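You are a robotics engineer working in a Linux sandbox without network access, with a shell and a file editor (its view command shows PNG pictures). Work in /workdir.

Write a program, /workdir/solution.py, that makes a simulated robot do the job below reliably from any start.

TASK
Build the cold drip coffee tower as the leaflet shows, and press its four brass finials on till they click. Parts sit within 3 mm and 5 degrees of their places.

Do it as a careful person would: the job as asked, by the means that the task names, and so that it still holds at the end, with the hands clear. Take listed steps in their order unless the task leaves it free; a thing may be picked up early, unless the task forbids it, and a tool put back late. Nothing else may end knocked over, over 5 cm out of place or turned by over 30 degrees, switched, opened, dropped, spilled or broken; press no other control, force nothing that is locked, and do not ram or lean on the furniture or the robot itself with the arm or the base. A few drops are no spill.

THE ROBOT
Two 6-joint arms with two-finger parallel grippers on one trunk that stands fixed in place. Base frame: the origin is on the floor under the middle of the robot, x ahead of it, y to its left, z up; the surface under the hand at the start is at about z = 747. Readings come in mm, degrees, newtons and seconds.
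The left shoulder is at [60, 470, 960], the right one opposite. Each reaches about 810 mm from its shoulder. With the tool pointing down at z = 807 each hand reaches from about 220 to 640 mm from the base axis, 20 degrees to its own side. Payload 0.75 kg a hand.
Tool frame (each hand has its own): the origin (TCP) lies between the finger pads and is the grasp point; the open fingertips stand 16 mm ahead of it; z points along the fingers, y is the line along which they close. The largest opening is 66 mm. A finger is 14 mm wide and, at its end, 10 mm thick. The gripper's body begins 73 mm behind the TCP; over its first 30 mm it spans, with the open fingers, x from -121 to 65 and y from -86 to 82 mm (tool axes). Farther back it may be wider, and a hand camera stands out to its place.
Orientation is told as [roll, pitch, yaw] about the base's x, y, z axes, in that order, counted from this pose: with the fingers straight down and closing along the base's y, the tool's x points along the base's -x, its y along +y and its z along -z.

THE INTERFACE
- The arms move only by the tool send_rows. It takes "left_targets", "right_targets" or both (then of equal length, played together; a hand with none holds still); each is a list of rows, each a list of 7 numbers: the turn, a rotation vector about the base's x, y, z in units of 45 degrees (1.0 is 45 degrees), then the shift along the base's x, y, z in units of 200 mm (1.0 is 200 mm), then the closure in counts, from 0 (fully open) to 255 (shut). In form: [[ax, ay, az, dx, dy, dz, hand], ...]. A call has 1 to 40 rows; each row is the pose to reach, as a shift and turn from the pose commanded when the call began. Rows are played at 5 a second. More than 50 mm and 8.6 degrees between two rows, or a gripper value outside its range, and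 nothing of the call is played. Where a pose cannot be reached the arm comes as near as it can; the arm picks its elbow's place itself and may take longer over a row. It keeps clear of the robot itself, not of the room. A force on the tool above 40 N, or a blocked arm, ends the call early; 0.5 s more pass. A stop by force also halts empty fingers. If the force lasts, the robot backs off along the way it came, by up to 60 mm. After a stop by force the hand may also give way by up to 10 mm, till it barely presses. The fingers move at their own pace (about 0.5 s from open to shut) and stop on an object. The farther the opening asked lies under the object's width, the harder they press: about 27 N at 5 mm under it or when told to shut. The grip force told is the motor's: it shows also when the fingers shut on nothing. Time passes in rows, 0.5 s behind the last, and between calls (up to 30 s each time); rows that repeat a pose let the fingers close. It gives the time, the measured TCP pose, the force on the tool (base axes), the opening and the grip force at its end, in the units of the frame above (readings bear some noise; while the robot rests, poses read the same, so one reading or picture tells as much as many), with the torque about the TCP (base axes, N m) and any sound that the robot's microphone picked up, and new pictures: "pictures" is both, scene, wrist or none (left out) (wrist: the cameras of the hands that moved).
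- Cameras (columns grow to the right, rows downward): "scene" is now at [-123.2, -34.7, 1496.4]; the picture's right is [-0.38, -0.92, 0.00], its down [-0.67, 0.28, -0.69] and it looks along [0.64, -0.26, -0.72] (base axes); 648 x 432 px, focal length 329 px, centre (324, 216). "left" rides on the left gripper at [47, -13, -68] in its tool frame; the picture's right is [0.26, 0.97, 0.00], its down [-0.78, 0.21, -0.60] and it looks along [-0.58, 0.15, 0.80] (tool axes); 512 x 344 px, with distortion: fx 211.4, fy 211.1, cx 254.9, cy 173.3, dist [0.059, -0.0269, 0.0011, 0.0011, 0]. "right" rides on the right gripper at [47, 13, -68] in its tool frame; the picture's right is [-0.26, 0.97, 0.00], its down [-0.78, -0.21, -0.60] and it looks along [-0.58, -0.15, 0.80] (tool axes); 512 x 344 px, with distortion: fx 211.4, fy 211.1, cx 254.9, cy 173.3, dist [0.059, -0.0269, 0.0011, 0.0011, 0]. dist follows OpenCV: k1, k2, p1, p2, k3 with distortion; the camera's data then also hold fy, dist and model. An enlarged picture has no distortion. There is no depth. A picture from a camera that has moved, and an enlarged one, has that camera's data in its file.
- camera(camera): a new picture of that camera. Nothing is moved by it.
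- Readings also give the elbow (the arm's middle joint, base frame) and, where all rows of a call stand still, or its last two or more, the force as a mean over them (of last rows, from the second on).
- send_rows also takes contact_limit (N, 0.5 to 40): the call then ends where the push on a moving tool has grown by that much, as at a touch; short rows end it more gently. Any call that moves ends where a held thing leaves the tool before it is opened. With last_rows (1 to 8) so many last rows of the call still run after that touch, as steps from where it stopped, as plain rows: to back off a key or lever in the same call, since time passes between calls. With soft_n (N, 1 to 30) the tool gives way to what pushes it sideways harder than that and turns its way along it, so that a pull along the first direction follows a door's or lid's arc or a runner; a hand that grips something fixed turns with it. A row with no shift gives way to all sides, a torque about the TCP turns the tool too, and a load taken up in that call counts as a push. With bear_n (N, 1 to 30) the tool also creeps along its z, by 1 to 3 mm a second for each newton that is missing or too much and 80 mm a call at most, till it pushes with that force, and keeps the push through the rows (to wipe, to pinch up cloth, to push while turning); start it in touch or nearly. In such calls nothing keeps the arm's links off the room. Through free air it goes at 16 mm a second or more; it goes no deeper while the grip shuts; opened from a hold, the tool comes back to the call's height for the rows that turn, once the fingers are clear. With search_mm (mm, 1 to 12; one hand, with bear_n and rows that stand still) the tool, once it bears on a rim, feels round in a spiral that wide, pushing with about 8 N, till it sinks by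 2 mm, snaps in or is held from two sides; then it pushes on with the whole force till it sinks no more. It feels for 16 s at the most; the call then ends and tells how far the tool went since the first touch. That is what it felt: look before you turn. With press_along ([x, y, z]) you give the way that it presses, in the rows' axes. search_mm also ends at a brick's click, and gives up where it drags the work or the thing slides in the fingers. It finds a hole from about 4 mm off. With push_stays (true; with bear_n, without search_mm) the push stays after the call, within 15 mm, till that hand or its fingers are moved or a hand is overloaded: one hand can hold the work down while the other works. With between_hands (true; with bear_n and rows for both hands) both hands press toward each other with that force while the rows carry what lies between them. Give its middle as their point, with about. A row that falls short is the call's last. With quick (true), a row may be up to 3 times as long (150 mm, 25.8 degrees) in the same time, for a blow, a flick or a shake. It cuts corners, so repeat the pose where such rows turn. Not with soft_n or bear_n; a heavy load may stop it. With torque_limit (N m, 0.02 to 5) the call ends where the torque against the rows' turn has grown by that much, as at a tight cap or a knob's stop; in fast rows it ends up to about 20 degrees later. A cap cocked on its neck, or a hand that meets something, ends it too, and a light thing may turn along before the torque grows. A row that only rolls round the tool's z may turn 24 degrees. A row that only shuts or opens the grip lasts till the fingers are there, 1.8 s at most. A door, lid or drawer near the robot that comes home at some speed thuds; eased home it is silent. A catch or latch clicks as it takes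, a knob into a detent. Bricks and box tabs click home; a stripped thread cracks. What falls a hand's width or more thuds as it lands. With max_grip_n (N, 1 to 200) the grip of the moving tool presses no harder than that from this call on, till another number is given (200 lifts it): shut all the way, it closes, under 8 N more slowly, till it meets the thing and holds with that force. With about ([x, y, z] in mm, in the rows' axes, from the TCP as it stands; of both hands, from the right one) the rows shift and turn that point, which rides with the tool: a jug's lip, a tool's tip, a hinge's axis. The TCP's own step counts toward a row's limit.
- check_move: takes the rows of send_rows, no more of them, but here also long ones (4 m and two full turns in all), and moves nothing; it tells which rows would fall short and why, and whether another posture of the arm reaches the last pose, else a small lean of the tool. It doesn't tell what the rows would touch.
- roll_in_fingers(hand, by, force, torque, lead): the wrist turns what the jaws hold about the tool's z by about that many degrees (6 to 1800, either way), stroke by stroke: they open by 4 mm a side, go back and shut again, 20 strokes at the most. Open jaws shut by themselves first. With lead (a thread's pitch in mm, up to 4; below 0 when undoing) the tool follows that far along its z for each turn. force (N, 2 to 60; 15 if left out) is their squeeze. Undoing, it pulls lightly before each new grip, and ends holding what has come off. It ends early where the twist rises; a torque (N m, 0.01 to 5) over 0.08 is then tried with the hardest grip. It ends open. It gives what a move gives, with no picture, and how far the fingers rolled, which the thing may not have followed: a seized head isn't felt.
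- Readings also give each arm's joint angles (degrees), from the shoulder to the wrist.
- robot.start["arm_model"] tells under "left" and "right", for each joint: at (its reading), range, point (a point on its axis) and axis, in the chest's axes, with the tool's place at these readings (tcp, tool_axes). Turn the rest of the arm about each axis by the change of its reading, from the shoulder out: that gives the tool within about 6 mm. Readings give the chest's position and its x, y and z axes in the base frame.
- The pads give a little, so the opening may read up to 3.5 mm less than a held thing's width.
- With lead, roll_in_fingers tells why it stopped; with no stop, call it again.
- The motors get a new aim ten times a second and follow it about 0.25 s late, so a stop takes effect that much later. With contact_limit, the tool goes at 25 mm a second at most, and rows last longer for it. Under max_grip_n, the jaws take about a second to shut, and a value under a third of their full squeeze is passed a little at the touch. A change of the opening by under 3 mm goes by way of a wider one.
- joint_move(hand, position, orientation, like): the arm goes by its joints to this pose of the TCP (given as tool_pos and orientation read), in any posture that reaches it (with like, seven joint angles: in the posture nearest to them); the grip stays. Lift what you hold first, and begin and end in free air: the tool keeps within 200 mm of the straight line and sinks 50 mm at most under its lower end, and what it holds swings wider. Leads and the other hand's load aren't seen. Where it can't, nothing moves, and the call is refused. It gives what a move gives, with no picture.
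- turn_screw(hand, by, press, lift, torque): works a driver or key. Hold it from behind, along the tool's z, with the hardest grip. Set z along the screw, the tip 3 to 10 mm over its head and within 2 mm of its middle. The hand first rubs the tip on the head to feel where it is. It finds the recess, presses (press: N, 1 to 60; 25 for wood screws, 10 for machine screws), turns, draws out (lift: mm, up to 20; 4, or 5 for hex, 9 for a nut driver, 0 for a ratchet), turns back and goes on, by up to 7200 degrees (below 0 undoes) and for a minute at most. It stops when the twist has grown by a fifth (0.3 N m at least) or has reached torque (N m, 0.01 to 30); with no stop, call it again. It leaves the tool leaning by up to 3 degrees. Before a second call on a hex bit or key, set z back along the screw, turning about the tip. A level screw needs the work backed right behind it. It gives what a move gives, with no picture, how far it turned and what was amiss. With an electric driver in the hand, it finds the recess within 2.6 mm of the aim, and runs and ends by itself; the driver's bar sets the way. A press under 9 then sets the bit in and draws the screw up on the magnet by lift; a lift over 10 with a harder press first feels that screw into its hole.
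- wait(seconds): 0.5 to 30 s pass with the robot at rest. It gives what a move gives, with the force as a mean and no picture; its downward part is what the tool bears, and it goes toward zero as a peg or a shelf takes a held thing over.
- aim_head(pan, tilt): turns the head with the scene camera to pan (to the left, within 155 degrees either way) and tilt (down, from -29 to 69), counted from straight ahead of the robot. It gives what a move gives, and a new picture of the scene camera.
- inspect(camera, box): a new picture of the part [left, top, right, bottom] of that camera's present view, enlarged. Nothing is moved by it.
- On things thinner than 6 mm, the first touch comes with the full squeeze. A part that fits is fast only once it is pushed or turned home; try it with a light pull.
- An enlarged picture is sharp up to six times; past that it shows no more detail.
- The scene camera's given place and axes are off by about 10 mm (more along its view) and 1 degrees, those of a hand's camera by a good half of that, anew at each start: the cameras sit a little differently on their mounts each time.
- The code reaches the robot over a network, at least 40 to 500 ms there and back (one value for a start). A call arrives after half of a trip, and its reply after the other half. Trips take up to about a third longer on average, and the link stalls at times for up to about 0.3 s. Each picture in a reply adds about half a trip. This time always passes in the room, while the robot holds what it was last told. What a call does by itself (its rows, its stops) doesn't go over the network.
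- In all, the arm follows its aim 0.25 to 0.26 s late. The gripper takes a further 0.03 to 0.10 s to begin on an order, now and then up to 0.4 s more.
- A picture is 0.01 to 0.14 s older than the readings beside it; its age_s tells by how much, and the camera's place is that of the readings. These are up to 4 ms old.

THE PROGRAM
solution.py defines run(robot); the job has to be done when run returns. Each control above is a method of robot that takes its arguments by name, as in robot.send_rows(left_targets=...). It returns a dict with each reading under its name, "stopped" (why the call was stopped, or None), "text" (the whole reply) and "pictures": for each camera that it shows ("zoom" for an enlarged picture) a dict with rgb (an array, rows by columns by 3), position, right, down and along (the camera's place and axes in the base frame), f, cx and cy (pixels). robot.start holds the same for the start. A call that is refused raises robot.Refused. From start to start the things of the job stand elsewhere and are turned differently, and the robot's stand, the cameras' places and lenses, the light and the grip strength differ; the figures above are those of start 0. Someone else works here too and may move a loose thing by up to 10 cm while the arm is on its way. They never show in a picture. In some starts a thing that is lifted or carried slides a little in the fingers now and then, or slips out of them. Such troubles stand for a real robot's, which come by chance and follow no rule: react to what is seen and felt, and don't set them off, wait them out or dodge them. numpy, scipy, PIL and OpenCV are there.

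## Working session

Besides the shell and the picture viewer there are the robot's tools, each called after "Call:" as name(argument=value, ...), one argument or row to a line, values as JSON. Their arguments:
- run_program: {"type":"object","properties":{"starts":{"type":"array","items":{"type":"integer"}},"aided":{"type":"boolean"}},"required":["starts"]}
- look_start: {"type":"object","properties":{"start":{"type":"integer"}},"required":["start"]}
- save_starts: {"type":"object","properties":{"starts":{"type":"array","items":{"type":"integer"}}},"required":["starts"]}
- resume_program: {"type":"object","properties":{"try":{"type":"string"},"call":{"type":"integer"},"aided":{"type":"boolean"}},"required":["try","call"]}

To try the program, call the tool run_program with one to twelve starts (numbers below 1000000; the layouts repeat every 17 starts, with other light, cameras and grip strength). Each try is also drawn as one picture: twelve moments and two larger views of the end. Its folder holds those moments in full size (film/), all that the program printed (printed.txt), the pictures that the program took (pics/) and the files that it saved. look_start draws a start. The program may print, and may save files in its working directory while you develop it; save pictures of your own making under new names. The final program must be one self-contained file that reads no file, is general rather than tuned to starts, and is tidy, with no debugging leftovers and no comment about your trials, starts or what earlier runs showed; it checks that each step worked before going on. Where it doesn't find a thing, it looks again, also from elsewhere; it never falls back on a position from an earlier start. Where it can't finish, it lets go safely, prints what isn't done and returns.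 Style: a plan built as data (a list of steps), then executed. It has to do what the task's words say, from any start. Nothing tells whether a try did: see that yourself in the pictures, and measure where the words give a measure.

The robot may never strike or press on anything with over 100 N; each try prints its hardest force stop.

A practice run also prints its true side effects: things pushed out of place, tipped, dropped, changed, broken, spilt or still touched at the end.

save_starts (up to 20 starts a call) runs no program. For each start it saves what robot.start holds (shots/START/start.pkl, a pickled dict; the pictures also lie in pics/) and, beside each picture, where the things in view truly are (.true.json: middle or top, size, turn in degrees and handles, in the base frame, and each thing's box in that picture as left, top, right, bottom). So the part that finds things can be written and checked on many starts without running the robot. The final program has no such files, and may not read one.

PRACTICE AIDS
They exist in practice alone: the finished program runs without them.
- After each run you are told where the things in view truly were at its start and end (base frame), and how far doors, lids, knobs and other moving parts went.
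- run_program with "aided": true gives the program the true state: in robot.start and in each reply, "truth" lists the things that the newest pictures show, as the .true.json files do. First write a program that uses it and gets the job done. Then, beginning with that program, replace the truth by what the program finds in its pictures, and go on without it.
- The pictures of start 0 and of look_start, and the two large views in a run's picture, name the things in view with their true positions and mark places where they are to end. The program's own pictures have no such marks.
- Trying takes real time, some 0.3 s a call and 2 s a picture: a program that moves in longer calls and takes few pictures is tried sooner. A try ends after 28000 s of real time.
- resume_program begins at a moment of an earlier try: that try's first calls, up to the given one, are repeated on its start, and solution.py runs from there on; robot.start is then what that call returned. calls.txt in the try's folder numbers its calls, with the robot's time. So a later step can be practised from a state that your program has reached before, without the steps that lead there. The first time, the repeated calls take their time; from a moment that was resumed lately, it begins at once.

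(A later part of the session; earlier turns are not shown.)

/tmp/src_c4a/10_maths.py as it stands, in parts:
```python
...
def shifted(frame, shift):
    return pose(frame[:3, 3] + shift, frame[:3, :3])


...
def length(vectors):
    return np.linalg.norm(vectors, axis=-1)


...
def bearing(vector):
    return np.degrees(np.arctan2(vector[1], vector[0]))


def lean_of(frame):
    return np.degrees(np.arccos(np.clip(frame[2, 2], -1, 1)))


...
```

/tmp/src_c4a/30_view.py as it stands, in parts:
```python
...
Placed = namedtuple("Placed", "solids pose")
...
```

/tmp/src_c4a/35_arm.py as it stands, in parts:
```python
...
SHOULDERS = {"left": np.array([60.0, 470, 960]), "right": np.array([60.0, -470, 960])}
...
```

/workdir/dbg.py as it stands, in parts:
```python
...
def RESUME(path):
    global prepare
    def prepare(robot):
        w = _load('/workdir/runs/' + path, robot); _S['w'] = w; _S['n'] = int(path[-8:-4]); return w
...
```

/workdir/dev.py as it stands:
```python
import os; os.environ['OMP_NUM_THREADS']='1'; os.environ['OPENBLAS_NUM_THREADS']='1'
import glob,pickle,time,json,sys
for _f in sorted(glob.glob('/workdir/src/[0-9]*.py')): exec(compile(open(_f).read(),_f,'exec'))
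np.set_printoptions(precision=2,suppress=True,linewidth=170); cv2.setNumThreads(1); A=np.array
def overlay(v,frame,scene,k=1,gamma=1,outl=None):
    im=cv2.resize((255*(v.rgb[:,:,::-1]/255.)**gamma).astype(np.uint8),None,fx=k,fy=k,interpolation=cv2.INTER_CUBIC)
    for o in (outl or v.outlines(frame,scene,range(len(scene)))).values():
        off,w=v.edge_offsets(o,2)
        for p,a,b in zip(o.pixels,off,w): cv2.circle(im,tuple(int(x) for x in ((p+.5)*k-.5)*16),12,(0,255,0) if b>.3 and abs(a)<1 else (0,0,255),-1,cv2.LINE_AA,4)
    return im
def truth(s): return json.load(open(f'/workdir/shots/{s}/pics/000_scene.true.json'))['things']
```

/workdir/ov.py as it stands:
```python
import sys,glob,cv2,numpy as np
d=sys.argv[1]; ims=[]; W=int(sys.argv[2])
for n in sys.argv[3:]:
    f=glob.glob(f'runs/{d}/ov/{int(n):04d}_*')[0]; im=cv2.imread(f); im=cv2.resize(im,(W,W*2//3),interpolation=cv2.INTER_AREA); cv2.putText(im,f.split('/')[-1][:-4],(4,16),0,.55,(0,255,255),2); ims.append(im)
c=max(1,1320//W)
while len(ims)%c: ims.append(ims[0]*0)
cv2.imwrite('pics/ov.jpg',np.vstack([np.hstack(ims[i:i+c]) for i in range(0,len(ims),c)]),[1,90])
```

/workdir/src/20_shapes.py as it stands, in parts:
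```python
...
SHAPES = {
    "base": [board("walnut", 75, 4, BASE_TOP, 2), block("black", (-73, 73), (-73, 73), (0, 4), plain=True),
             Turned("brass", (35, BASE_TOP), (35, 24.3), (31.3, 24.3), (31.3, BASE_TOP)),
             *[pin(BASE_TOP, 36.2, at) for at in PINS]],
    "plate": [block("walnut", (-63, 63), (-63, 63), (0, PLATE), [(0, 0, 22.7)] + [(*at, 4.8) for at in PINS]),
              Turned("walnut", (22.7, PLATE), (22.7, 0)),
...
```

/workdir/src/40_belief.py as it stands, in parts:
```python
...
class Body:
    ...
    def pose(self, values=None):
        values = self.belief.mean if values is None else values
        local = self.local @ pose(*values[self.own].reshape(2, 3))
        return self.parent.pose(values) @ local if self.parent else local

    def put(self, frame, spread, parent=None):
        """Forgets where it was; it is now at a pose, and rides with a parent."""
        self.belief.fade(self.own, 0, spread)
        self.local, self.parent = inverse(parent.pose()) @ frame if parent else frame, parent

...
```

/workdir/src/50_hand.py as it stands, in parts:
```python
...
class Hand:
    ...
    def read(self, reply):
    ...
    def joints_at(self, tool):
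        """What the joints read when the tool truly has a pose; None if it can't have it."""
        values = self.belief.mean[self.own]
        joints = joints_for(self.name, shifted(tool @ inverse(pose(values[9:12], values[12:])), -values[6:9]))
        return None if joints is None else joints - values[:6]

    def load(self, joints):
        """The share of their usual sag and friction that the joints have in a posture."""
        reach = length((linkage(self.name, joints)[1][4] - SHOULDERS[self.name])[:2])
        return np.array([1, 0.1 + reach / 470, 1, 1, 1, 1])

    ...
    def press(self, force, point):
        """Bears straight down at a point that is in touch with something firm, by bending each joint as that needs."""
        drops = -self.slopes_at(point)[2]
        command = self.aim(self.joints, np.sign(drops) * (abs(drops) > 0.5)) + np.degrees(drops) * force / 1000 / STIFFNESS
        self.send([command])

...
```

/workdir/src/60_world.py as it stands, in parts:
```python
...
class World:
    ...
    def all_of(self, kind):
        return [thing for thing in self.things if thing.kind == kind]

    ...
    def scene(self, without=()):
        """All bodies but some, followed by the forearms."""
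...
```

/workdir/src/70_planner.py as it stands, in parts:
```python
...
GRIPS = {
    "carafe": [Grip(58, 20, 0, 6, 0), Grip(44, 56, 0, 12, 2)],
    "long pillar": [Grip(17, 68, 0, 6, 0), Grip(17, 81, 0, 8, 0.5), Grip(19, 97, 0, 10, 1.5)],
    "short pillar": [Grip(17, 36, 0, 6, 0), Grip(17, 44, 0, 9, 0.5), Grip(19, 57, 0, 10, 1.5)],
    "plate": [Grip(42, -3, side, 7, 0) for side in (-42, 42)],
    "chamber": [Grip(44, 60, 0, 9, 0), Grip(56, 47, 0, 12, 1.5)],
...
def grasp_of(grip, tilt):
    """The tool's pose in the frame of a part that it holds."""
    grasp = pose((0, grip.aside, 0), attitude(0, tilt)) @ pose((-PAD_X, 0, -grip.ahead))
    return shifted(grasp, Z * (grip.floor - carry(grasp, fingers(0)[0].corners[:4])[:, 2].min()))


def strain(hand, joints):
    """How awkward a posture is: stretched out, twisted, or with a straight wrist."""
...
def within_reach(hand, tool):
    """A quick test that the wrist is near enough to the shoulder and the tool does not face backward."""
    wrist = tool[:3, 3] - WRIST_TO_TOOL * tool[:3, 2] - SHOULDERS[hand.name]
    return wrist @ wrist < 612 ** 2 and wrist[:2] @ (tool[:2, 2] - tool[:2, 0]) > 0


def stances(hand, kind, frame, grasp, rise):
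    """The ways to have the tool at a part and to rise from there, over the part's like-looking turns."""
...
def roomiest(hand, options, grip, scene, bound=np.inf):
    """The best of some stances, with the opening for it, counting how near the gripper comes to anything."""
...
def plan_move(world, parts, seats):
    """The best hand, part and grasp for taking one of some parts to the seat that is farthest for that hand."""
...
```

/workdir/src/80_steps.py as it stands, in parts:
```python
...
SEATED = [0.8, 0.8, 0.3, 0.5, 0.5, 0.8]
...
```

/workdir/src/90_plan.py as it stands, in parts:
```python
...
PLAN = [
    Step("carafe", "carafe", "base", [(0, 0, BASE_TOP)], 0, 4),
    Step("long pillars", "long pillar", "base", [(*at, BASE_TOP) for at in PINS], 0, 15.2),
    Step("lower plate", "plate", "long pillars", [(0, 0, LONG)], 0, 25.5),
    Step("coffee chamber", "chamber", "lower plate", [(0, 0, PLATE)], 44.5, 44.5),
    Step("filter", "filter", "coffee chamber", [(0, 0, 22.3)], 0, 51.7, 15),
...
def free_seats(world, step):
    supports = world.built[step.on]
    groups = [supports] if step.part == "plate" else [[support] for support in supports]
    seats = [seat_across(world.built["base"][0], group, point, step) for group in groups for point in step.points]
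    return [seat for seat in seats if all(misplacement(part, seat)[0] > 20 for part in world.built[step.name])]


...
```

```bash
cd /workdir; sed -n '/>> place finial/,/Traceback/p' runs/021_start26/log.txt | cut -c1-170; echo; sed -n '/>> place short/,/>> pick short/p' runs/021_start26/log.txt | cut -c1-210 | head -42; grep offsets runs/021_start26/log.txt  runs/018_start26/log.txt | cut -c1-120
```

```text
>> place finial seat [488.3 -10.5 958.9] (cpu 71)
#561 t1014 send l x26 p[ 480.5   -8.8 1000.2] F[-9.7 11.  -2.6] g16.6 22.7  
  [562] right f976: plate 0.29/0.0/0.0 short 0.61/0.1/0.1 short 0.55/0.0/0.0 short 0.51/0.1/0.0 finia 0.65/1.3/0.4
  [563] scene f1724: plate 0.53/0.2/0.3 short 0.47/0.0/0.0 short 0.69/0.0/0.0
  [564] left f211: plate 0.48/0.8/0.3 short 0.55/0.3/0.0 finia 0.58/0.3/0.8
  == held finial q0.65 part-seat [-4.6 -2.8 20.7] lean 1.8 corr [ 1.5 -0.8 -0.7 -0.3  1.2  0. ]
#565 t1018 send l x5 p[481.5  -6.5 992.7] F[ 3.2 -4.1  3.1] g16.6 22.6  
#566 t1020 send l x4 p[482.9  -6.  992.8] F[0.1 0.3 1.7] g16.6 22.5  
#567 t1022 send l x7 p[482.8  -6.8 997.1] F[ 3.7 -4.9 -3. ] g16.6 23.0  
#568 t1024 send l x5 p[484.   -7.1 999.8] F[ 1.3 -1.3 -2.2] g16.6 22.9  
#569 t1025 send l x4 p[ 484.6   -5.2 1000.6] F[ 5.6 -6.9  0.9] g16.6 22.0  
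  [570] right f989: plate 0.22/0.0/0.0 short 0.60/0.0/0.0 short 0.50/0.0/0.0 short 0.51/0.1/0.0 finia 0.64/0.4/0.2
  [571] scene f1724: plate 0.51/0.1/0.1 short 0.53/0.0/0.0 short 0.64/0.0/0.0
  [572] left f211: plate 0.46/0.2/0.2 short 0.59/0.3/0.0 finia 0.47/0.1/0.0
  == held finial q0.64 part-seat [ 0.9  0.6 21. ] lean 0.2 corr [ 1.7 -0.8 -0.7 -0.3  1.   0. ]
#573 t1030 send l x5 p[484.   -5.8 994.4] F[ 6.3 -8.5  1.6] g16.6 22.4  
#574 t1031 send l x4 p[483.6  -5.6 993.7] F[ 7.5 -7.1  3.1] g16.6 22.6  
#575 t1033 send l x4 p[484.   -4.6 990.8] F[ 8.3 -8.1  0.8] g16.6 22.1  
#576 t1035 send l x6 p[484.5  -5.5 989.3] F[-10.3  10.2  -2.8] g16.6 22.6  
#577 t1037 send l x7 p[483.9  -5.  991.3] F[ 10.4 -11.8  -0.5] g16.6 22.2  
#578 t1040 send l x11 p[484.6  -6.7 981. ] F[ 4.6 -4.1  8.5] g16.6 23.2  ['heard: snap']
#579 t1042 send l x5 p[485.6  -7.  980.6] F[ 6.6 -5.6 11.1] g16.6 22.1  
#580 t1043 send l x5 p[484.8  -6.4 979.4] F[-2.   2.7 10.9] g16.6 22.0  
#581 t1045 send l x6 p[484.1  -5.8 977.6] F[ 0.1 -0.6 19.1] g16.3 21.6  
#582 t1047 send l x6 p[484.1  -5.4 977.3] F[ 3.6 -3.4 29.4] g16.6 21.6  
#583 t1049 send l x6 p[483.2  -4.7 977.2] F[ 5.  -6.6 37.6] g16.6 21.5  
#584 t1051 send l x6 p[483.2  -4.3 978.5] F[ 3.  -2.8  2.9] g16.4 21.2 stopped in row 4 (left hand): the force on the tool passed its limit at 50 N (the readings are from
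!! Setback in place the left arm was stopped: stopped in row 4 (left hand): the force on the tool passed its limit at 50 N (the readings are from after the stop); the com
!! Setback in bring the left arm was stopped: stopped in row 4 (left hand): the force on the tool passed its limit at 50 N (the readings are from after the stop); the com
Traceback (most recent call last):

>> place short pillar seat [486.5  71.5 882.5] (cpu 15)
#344 t619 send r x23 p[484.7  70.1 977.8] F[13.6 16.2  2.9] g17.4 24.4  
  [345] left f582: plate 0.58/0.0/0.0 caraf 0.58/0.0/0.0 chamb 0.70/0.1/0.0 long 0.73/0.0/0.0 long 0.73/0.0/0.0 short 0.45/1.2/1.5
  [346] scene f1513: base 0.18/0.0/0.0 plate 0.33/0.1/0.0 chamb 0.65/0.2/0.1 long 0.39/0.0/0.0 long 0.46/0.0/0.0 long 0.39/0.0/0.0 short 0.53/0.9/0.6
  [347] right f211: short 0.46/0.4/0.4
  == held short pillar q0.53 part-seat [ 0.6  0.4 41.5] lean 2.0 corr [1.1 1.5 0.1 1.1 0.  0. ]
#348 t624 send r x10 p[485.1  70.9 958. ] F[ -9.2 -11.2  -2. ] g17.4 24.2  
  [349] left f639: plate 0.57/0.0/0.0 caraf 0.59/0.0/0.0 chamb 0.71/0.0/0.0 long 0.74/0.0/0.0 long 0.72/0.0/0.0 short 0.51/1.1/0.6
  [350] scene f1655: base 0.11/0.0/0.0 plate 0.34/0.1/0.0 chamb 0.77/0.2/0.1 long 0.41/0.0/0.0 long 0.46/0.0/0.0 long 0.43/0.0/0.0 short 0.53/0.2/0.1
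  [351] right f211: short 0.46/0.3/0.1
  == held short pillar q0.53 part-seat [-1.4 -0.6 21. ] lean 0.8 corr [ 1.1  0.8 -0.1  0.5  0.   0. ]
#352 t628 send r x4 p[485.7  72.  951.1] F[ -9.3 -14.5  -4.1] g17.4 24.0  
#353 t629 send r x4 p[485.8  72.7 953.7] F[-10.1 -14.2  -3.5] g17.4 24.0  
#354 t632 send r x11 p[486.1  73.8 937.2] F[14.6 18.2  3.6] g17.4 24.3  
#355 t634 send r x5 p[486.2  73.3 939.6] F[ -9.1 -11.9  -4. ] g17.4 23.8  
  [356] left f704: plate 0.53/0.0/0.0 caraf 0.51/0.0/0.0 chamb 0.71/0.0/0.0 long 0.72/0.0/0.0 long 0.80/0.0/0.0 short 0.47/0.2/0.5
  [357] scene f1724: base 0.08/0.0/0.0 plate 0.32/0.0/0.0 chamb 0.76/0.1/0.1 long 0.42/0.0/0.0 long 0.43/0.0/0.0 short 0.63/0.5/0.3
  [358] right f211: short 0.46/0.2/0.2
  == held short pillar q0.63 part-seat [0.3 0.9 3. ] lean 0.3 corr [ 0.9  0.8 -0.1  0.2  0.2  0. ]
#359 t638 send r x3 p[485.5  76.4 940.6] F[ -8.4 -10.6  -3.3] g32.4 0.0  
!! Setback in place the right arm can't reach that far
!! Setback in bring the right arm can't reach that far
>> bring short pillars (cpu 18)
#360 t646 send r x25 p[ 263.1 -200.8 1000.5] F[ 0.6 -1.6  5.1] g32.4 0.2  
#361 t647 send r x3 p[ 263.  -201.  1000.1] F[-1.1 -2.4  1.2] g66.0 0.1  
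>> pick short pillar left tilt 28 h 36 jaw 33 cost 1.2 at [485.8  76.3 882.5] (cpu 21)
>> place short pillar seat [485.8  76.2 882.5] (cpu 22)
#377 t679 send l x6 p[485.7  76.6 972.7] F[ 2.  -0.1  3.7] g17.8 23.8  
  [378] right f640: plate 0.58/2.3/0.1 chamb 0.65/0.3/0.0 long 0.55/0.8/0.1 long 0.57/0.5/0.0 short 0.52/1.4/2.2
  [379] scene f1532: base 0.67/0.9/0.2 plate 0.66/1.4/0.3 chamb 0.85/0.3/0.0 long 0.55/0.2/0.0 long 0.57/0.1/0.0 long 0.55/0.1/0.0 short 0.56/0.7/0.2
  [380] left f211: plate 0.55/1.1/0.1 chamb 0.90/0.7/0.0 long 0.53/0.2/0.1 long 0.65/0.1/0.0 short 0.49/0.5/0.5
  == held short pillar q0.56 part-seat [ 1.  -2.1 37. ] lean 2.0 corr [-0.2 -0.   0.4  0.4 -1.4  0.1]
#381 t683 send l x6 p[487.2  79.6 960.1] F[-10.    8.5  -2.1] g17.8 23.5  
  [382] right f672: plate 0.55/0.1/0.0 chamb 0.65/0.1/0.0 long 0.54/0.2/0.0 long 0.59/0.2/0.0 short 0.43/0.3/0.7
  [383] scene f1647: base 0.78/0.1/0.1 plate 0.68/0.0/0.0 chamb 0.85/0.1/0.0 long 0.60/0.1/0.0 long 0.58/0.1/0.0 long 0.54/0.0/0.0 short 0.61/0.1/0.2
  [384] left f211: plate 0.58/0.5/0.1 chamb 0.93/0.3/0.0 long 0.59/0.1/0.0 long 0.58/0.1/0.0 short 0.53/0.2/0.0
  == held short pillar q0.61 part-seat [ 0.2  0.1 24.9] lean 1.1 corr [-0.9 -0.1  0.3  0.2 -0.5  0.1]
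#385 t688 send l x6 p[487.8  81.3 952. ] F[11.5 -8.9  0.3] g17.8 23.3  
#386 t689 send l x4 p[487.4  81.3 954.4] F[ 8.7 -8.6 -1.6] g17.8 24.1  
#387 t691 send l x4 p[486.9  80.2 954.3] F[ 8.7 -8.   0.8] g17.8 24.1  
#388 t694 send l x11 p[486.5  79.5 936.4] F[ 1.9 -1.5  8.5] g17.8 23.7  
#389 t696 send l x6 p[486.6  79.6 936.5] F[ 3.  -3.6 -0.8] g17.8 23.6  
runs/021_start26/log.txt:left offsets [  1.6  -0.3   0.2   3.1  -0.5   0.1 -16.   -2.5  -0.8] sag [-0.02, -1.44, -0.19, 
runs/021_start26/log.txt:right offsets [ 2.6  0.1 -0.  -0.3 -1.1  3.8 21.8  0.4 -0.8] sag [0.14, -1.27, -0.7, -0.24, 0.1
runs/018_start26/log.txt:left offsets [-0.5 -0.1  0.   3.  -0.4  0.6  1.  -1.   0.1] sag [0.11, -1.12, -0.35, -0.01, -0.
runs/018_start26/log.txt:right offsets [ 0.4  0.2 -0.2 -0.3 -1.   4.   3.4  1.6 -0.5] sag [0.17, -1.27, -0.4, -0.09, 0.0
```

```bash
cd /workdir; python3 ov.py 021_start26 440 346 570 571 572; python3 - <<'E'
import cv2,numpy as np,glob
a=cv2.imread('/workdir/pics/ov.jpg'); f=cv2.imread('/workdir/runs/021_start26/film.png')[600:]
a[293:,440:880]=cv2.resize(f[:,660:1260],(440,293)); a[293:,880:]=cv2.resize(f[100:300,170:470],(440,293))
cv2.imwrite('/workdir/pics/ov.jpg',a)
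E
grep -n "^>> bring" -B1 runs/021_start26/log.txt | tail -3 | cut -c1-100; ls runs/021_start26/*.pkl; tail -3 runs/021_start26/calls.txt; head -3 runs/021_start26/calls.txt
```

```text
--
303-  == FREE plate q0.52 part-seat [ 0.9 -0.3  0.7] lean 0.7 corr [ 0.3  0.9  0.7  0.8  0.1 -0.5]
304:>> bring finials (cpu 69)
runs/021_start26/moves.pkl
runs/021_start26/state_0294.pkl
runs/021_start26/state_0330.pkl
runs/021_start26/state_0359.pkl
runs/021_start26/state_0397.pkl
runs/021_start26/state_0436.pkl
runs/021_start26/state_0473.pkl
runs/021_start26/state_0508.pkl
runs/021_start26/state_0547.pkl
runs/021_start26/state_0584.pkl
582 1047.3 s send_rows
583 1049.3 s send_rows
584 1050.7 s send_rows
1 2.2 s send_rows
2 4.4 s joint_move
3 6.0 s send_rows
```

View /workdir/pics/ov.jpg

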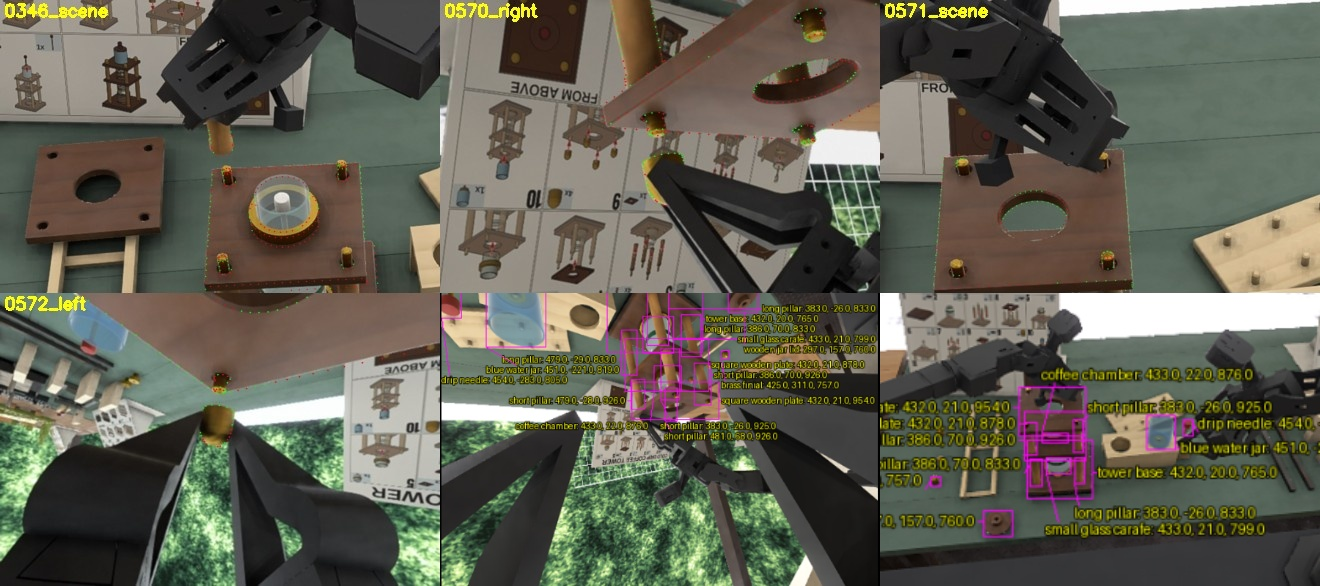

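```bash
cd /workdir
cat > /tmp/e.py <<'E'
import sys; NS=list(map(int,sys.argv[1:])); sys.argv=sys.argv[:1]
exec(open('/workdir/dev.py').read())
def wl(n):
    w=pickle.load(open(f'/tmp/w{n}.pkl','rb')); w.built={'base':w.all_of('base')}; w.missing=[]
    for t in w.things: t.solids=SHAPES[t.kind]
    return w
def why(w,parts,seats):
    sc=w.scene(w.hands.values())
    for hand in w.hands.values():
      seat=max(seats,key=lambda seat: length(seat.pose()[:3,3]-SHOULDERS[hand.name]))
      for part in parts:
        for grip in GRIPS[part.kind]:
            o=[]
            for tilt in range(0,80,7):
                g=grasp_of(grip,tilt); pk=stances(hand,part.kind,part.pose(),g,60); pt=stances(hand,part.kind,shifted(seat.pose(),seat.fall*Z),g,seat.entry+20-seat.fall)
                af=w.scene([*w.hands.values(),part])+[Placed(part.solids,seat.pose())]
                o.append(('-' if not pk else 'x' if roomiest(hand,pk,grip,sc).frame is None else 'P')+('-' if not pt else 'x' if roomiest(hand,pt,grip,af).frame is None else 'S'))
            if any(x[0]!='-' for x in o): print('    ',hand.name,part.pose()[:2,3].round(),seat.pose()[:2,3].round(),grip.floor,' '.join(o))
for n in NS:
    w=wl(n); o=[]; t0=time.time()
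    for step in PLAN:
        w.built[step.name]=[]
        while seats:=free_seats(w,step):
            parts=[p for p in w.all_of(step.part) if not any(p in d for d in w.built.values())]
            m=plan_move(w,parts,seats)
            if m is None: o.append(step.part[:3]+':NONE'); part,seat=parts[0],seats[0]; print(n,step.name); why(w,parts,seats)
            else: part,seat=m.part,m.seat; o.append(f"{step.part[:3]}:{m.hand.name[0]}{180-lean_of(m.grasp):.0f}/{m.cost:.0f}")
            part.put(seat.pose(),SEATED,seat.carrier); w.built[step.name].append(part)
    print(n,round(time.time()-t0),w.built['base'][0].pose()[:2,3].round(),' '.join(o))
E
(python3 /tmp/e.py 17 19 20 22 > /tmp/o1 2>&1 &  python3 /tmp/e.py 23 24 25 26 > /tmp/o2 2>&1; wait); cat /tmp/o1 /tmp/o2
```

```text
17 46 [410. -98.] car:r7/4 lon:r21/2 lon:r21/2 lon:r21/2 lon:r14/2 pla:r14/1 cha:r14/1 fil:r7/1 sho:r21/2 sho:r14/2 sho:r14/2 sho:r14/1 pla:l35/3 fin:r42/4 fin:l49/7 fin:l42/4 fin:l21/3 jar:r14/2 lid:r7/3 nee:r21/1
19 20 [434. -55.] car:r7/3 lon:r28/2 lon:r28/2 lon:r35/2 lon:r42/4 pla:l21/2 cha:l49/5 fil:r14/1 sho:r28/1 sho:r21/1 sho:r28/1 sho:r35/2 pla:l28/3 fin:l49/6 fin:l42/3 fin:l28/3 fin:l14/2 jar:r21/2 lid:r14/3 nee:r35/2
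20 long pillars
20 20 [436. -33.] car:r7/3 lon:r42/2 lon:r49/4 lon:r56/6 lon:NONE pla:l14/1 cha:r21/2 fil:l28/1 sho:r28/2 sho:r35/2 sho:r42/2 sho:r49/4 pla:l21/2 fin:r28/3 fin:l42/4 fin:l28/3 fin:l14/2 jar:r21/2 lid:r21/3 nee:r35/2
22 20 [419.  67.] car:r21/5 lon:r42/2 lon:r35/2 lon:r35/2 lon:r42/3 pla:l7/1 cha:r28/2 fil:r49/2 sho:r42/3 sho:r35/2 sho:r28/1 sho:r21/1 pla:l7/1 fin:l28/2 fin:l21/2 fin:l7/2 fin:l0/2 jar:r35/3 lid:l28/3 nee:r56/2
23 22 [469.  82.] car:r42/5 lon:r56/5 lon:r42/2 lon:r35/2 lon:r35/2 pla:l7/1 cha:l42/3 fil:r49/3 sho:r56/7 sho:r42/4 sho:r35/3 sho:r21/2 pla:l7/1 fin:l42/3 fin:l14/2 fin:l14/2 fin:l7/2 jar:r49/4 lid:r49/4 nee:r63/3
24 finials
24 lid
     left [606.  18.] [445.  -4.] 15.5 -- -- -- -- -S -S xS xS -S xS xS xS
24 31 [444.  -4.] car:r7/4 lon:r28/2 lon:r21/2 lon:r28/2 lon:r28/2 pla:l14/1 cha:r21/2 fil:r42/2 sho:r35/2 sho:r28/2 sho:r14/2 sho:r0/2 pla:l21/2 fin:l42/3 fin:l28/3 fin:l21/2 fin:NONE jar:r28/2 lid:NONE nee:r42/3
25 finials
25 25 [440.  52.] car:r21/4 lon:r42/3 lon:r28/2 lon:r28/2 lon:r28/2 pla:l14/1 cha:r35/2 fil:r28/2 sho:r49/4 sho:r28/2 sho:r28/3 sho:r14/2 pla:l7/1 fin:l42/3 fin:l14/2 fin:l7/2 fin:NONE jar:r35/3 lid:r42/4 nee:r56/3
26 28 [443.  25.] car:r14/4 lon:r35/2 lon:r28/2 lon:r28/2 lon:r21/2 pla:l7/1 cha:r42/7 fil:r21/2 sho:r42/3 sho:r28/2 sho:r21/2 sho:r14/2 pla:l14/1 fin:l42/3 fin:l21/2 fin:l14/2 fin:l7/2 jar:r35/3 lid:r35/3 nee:r56/2
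```

```bash
cd /workdir; cat > /tmp/t3.py <<'E'
import sys; sys.argv=sys.argv[:1]
exec(open('/tmp/e.py').read())
for n in (20,24,25):
    w=wl(n); print(n,[ (t.kind[:4],*t.pose()[:2,3].round().astype(int).tolist()) for t in w.things if t.kind in('finial','long pillar','lid','base','leaflet')])
for s in range(17):
    T=truth(s); 
    d=lambda t:min(np.hypot(t['centre'][0]-60,t['centre'][1]-y) for y in (470,-470))
    print(s,' '.join(f"{t['name'].split()[-1][:4]}{d(t):.0f}" for t in T if d(t)>590 or 'base' in t['name']))
E
python3 /tmp/t3.py; python3 - <<'E'
import pickle
s=pickle.load(open('/workdir/shots/3/start.pkl','rb')); print(s.keys()); print(s['arm_model']['right']); print(s['text'][:1500])
E
```

```text
20 [('base', 436, -33), ('long', 750, -108), ('long', 746, -158), ('long', 743, -208), ('long', 739, -258), ('lid', 388, -177), ('fini', 388, 382), ('fini', 445, 350), ('fini', 339, 87), ('fini', 544, 74), ('leaf', 728, 166)]
24 [('base', 444, -4), ('long', 649, -192), ('long', 649, -242), ('long', 648, -293), ('long', 648, -342), ('lid', 606, 18), ('fini', 391, 354), ('fini', 643, 346), ('fini', 669, 49), ('fini', 594, 306), ('leaf', 724, 104)]
25 [('base', 440, 52), ('long', 640, -196), ('long', 641, -246), ('long', 640, -297), ('long', 640, -347), ('lid', 420, -439), ('fini', 410, 373), ('fini', 394, 412), ('fini', 497, 447), ('fini', 623, -8), ('leaf', 798, 148)]
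0 base507 plat624 cham607
1 base585 pill690 pill648 pill662 pill618 pill638 pill593 pill617 plat615 cham689 lid591
2 base561 pill727 pill690 pill695 pill655 pill666 pill623 pill638 pill595 cham694
3 base575 pill775 pill732 pill750 pill704 pill727 pill680 pill708 pill659
4 base587 pill716 pill672 pill690 pill645 pill667 pill621 pill648 pill600 filt602
5 base546 pill712 pill668 pill687 pill642 pill666 pill619 pill648 pill599
6 base562 pill689 pill641 pill670 pill622 pill655 pill605 pill644 pill593
7 base593 pill637 pill591 pill617 pill601 filt696 lid699
8 base556 pill656 pill609 pill636 pill619 pill606 plat596 cham709
9 base583 pill623 pill615 pill611 pill611 plat598 cham672
10 base597 pill745 pill723 pill700 pill677 pill657 pill632 pill614
11 base623 pill638 pill594 pill614 pill592 cham706 lid601
12 base580 pill682 pill646 pill646 pill609 pill613 cham643 filt670
13 base612 pill658 pill615 pill629 pill605 plat614 cham687
14 base564 pill602 cara679 cham666
15 base592 plat597 cham686
16 base670 pill699 pill655 pill675 pill629 pill652 pill605 pill634
dict_keys(['stopped', 'text', 't', 'left_tool_pos', 'left_orientation', 'left_contact_force', 'left_ft_torque', 'left_grip_width', 'left_grasp_force', 'left_joint angles', 'left_elbow', 'right_tool_pos', 'right_orientation', 'right_contact_force', 'right_ft_torque', 'right_grip_width', 'right_grasp_force', 'right_joint angles', 'right_elbow', 'chest position', 'chest axes', 'head pan, tilt', 'pictures', 'arm_model'])
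{'at': [41.55, 11.54, 0.0, 84.99, 0.05, 84.17, 41.43], 'range': [[-175.0, 175.0], [-104.0, 70.0], [0.0, 0.0], [2.0, 178.0], [-175.0, 175.0], [-105.0, 126.0], [-175.0, 175.0]], 'point': [[60.0, -470.0, -48.1], [60.0, -470.0, 0.0], [60.0, -470.0, 0.0], [148.6, -391.5, 282.0], [297.3, -259.7, 259.3], [371.6, -193.8, 247.9], [370.6, -194.6, 143.2]], 'axis': [[0.0, 0.0, 1.0], [-0.6633, 0.7483, 0.0], [0.0, 0.0, 0.0], [-0.6633, 0.7483, 0.0], [0.7435, 0.659, -0.1138], [-0.6632, 0.7484, 0.0008], [-0.0098, -0.0075, -0.9999]], 'slides': [False, False, False, False, False, False, False], 'tcp': [369.7, -195.3, 48.2], 'tool_axes': [[-1.0, -0.0013, 0.009], [-0.0014, 1.0, -0.0075], [-0.009, -0.0075, -0.9999]]}
t: 0.0
left_tool_pos: [339.3, 102.0, 1047.5]
left_orientation: [0.6, 0.4, 0.0]
left_contact_force: [0.5, -0.1, -0.3]
left_ft_torque: [-0.01, -0.02, 0.01]
left_grip_width: 65.8
left_grasp_force: 0.0
left_joint angles: [52.8, 21.7, 0.0, 62.5, 0.0, 96.6, 52.7]
left_elbow: [158.8, 339.9, 1215.5]
right_tool_pos: [369.5, -195.3, 1008.1]
right_orientation: [-0.4, 0.5, 0.1]
right_contact_force: [-0.4, -0.2, -0.4]
right_ft_torque: [0.05, 0.0, 0.03]
right_grip_width: 66.2
right_grasp_force: 0.0
right_joint angles: [41.6, 11.5, 0.0, 85.0, 0.0, 84.2, 41.4]
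right_elbow: [146.5, -390.5, 1243.2]
chest position: [-0.1, -0.2, 960.0]
chest axes: [[1.0, 0.0, 0.0], [0.0, 1.0, 0.0], [0.0, 0.0, 1.0]]
head pan, tilt: [4.4, 43.4]
```

```bash
cd /workdir; cat > /tmp/t3.py <<'E'
import sys; sys.argv=sys.argv[:1]
exec(open('/tmp/e.py').read())
for n,k,i,h in ((20,'long pillar',0,'right'),(24,'finial',2,'left')):
    w=wl(n); p=w.all_of(k)[i]; hand=w.hands[h]; print(p.pose()[:3,3], w.belief.mean[hand.own])
    hd=bearing(p.pose()[:3,3]-SHOULDERS[h])
    for tilt in range(42,92,7):
        T=pose(p.pose()[:3,3],hd*Z)@grasp_of(GRIPS[k][0],tilt); j=hand.joints_at(T); j2=hand.joints_at(shifted(T,60*Z))
        print(tilt,T[:3,3],within_reach(hand,T),j,strain(hand,j),j2, len(stances(hand,k,p.pose(),grasp_of(GRIPS[k][0],tilt),60)))
E
python3 /tmp/t3.py
```

```text
[ 749.89 -107.92  757.21] [0. 0. 0. 0. 0. 0. 0. 0. 0. 0. 0. 0. 0. 0. 0.]
42 [ 748.64 -108.58  842.85] False None inf None 0
49 [ 747.92 -108.96  842.19] False None inf None 0
56 [ 747.22 -109.32  841.28] True None inf None 0
63 [ 746.57 -109.66  840.13] True [27.69 72.52 29.51 -0.   14.97  0.  ] inf [27.69 66.82 29.41 -0.   20.77  0.  ] 0
70 [ 745.96 -109.98  838.76] True [27.69 70.68 37.98 -0.    1.34  0.  ] inf [27.69 63.92 39.83 -0.    6.25  0.  ] 0
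77 [ 745.41 -110.27  837.19] True [27.69 71.4  41.59  0.   -9.99 -0.  ] inf [27.69 63.84 44.97  0.   -5.81 -0.  ] 0
84 [ 744.93 -110.52  835.43] True [ 27.69  73.79  41.95   0.   -19.74  -0.  ] inf [ 27.69  65.42  46.99   0.   -16.41  -0.  ] 0
91 [ 744.53 -110.73  833.53] True [ 27.69  77.72  39.16   0.   -27.87  -0.  ] inf [ 27.69  68.36  46.32   0.   -25.68  -0.  ] 0
[669.18  49.32 747.  ] [0. 0. 0. 0. 0. 0. 0. 0. 0. 0. 0. 0. 0. 0. 0.]
42 [665.26  52.02 767.64] True [-34.63  77.98  21.25   0.    38.76  -0.  ] inf [-34.63  70.97  23.91   0.    43.13   0.  ] 0
49 [664.23  52.73 766.98] True [-34.63  70.6   39.98   0.    20.42  -0.  ] inf [-34.63  63.55  42.38   0.    25.07  -0.  ] 0
56 [663.28  53.39 766.07] True [-34.63  68.41  48.83  -0.     6.76   0.  ] inf [-34.63  60.87  51.93  -0.    11.2    0.  ] 0
63 [662.42  53.98 764.92] True [-34.63  68.22  54.11   0.    -5.33   0.  ] inf [-34.63  60.18  58.07   0.    -1.24   0.  ] 0
70 [661.66  54.51 763.55] True [-34.63  69.45  56.87   0.   -16.32  -0.  ] inf [-34.63  60.89  61.81   0.   -12.7   -0.  ] 0
77 [661.01  54.96 761.98] True [-34.63  71.85  57.44  -0.   -26.29  -0.  ] inf [-34.63  62.75  63.53  -0.   -23.28  -0.  ] 0
84 [660.48  55.32 760.22] True [-34.63  75.29  55.87   0.   -35.16  -0.  ] inf [-34.63  65.61  63.34   0.   -32.94  -0.  ] 0
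91 [660.08  55.6  758.32] True [-34.63  79.78  51.98   0.   -42.76  -0.  ] inf [-34.63  69.37  61.21   0.   -41.58  -0.  ] 0
```

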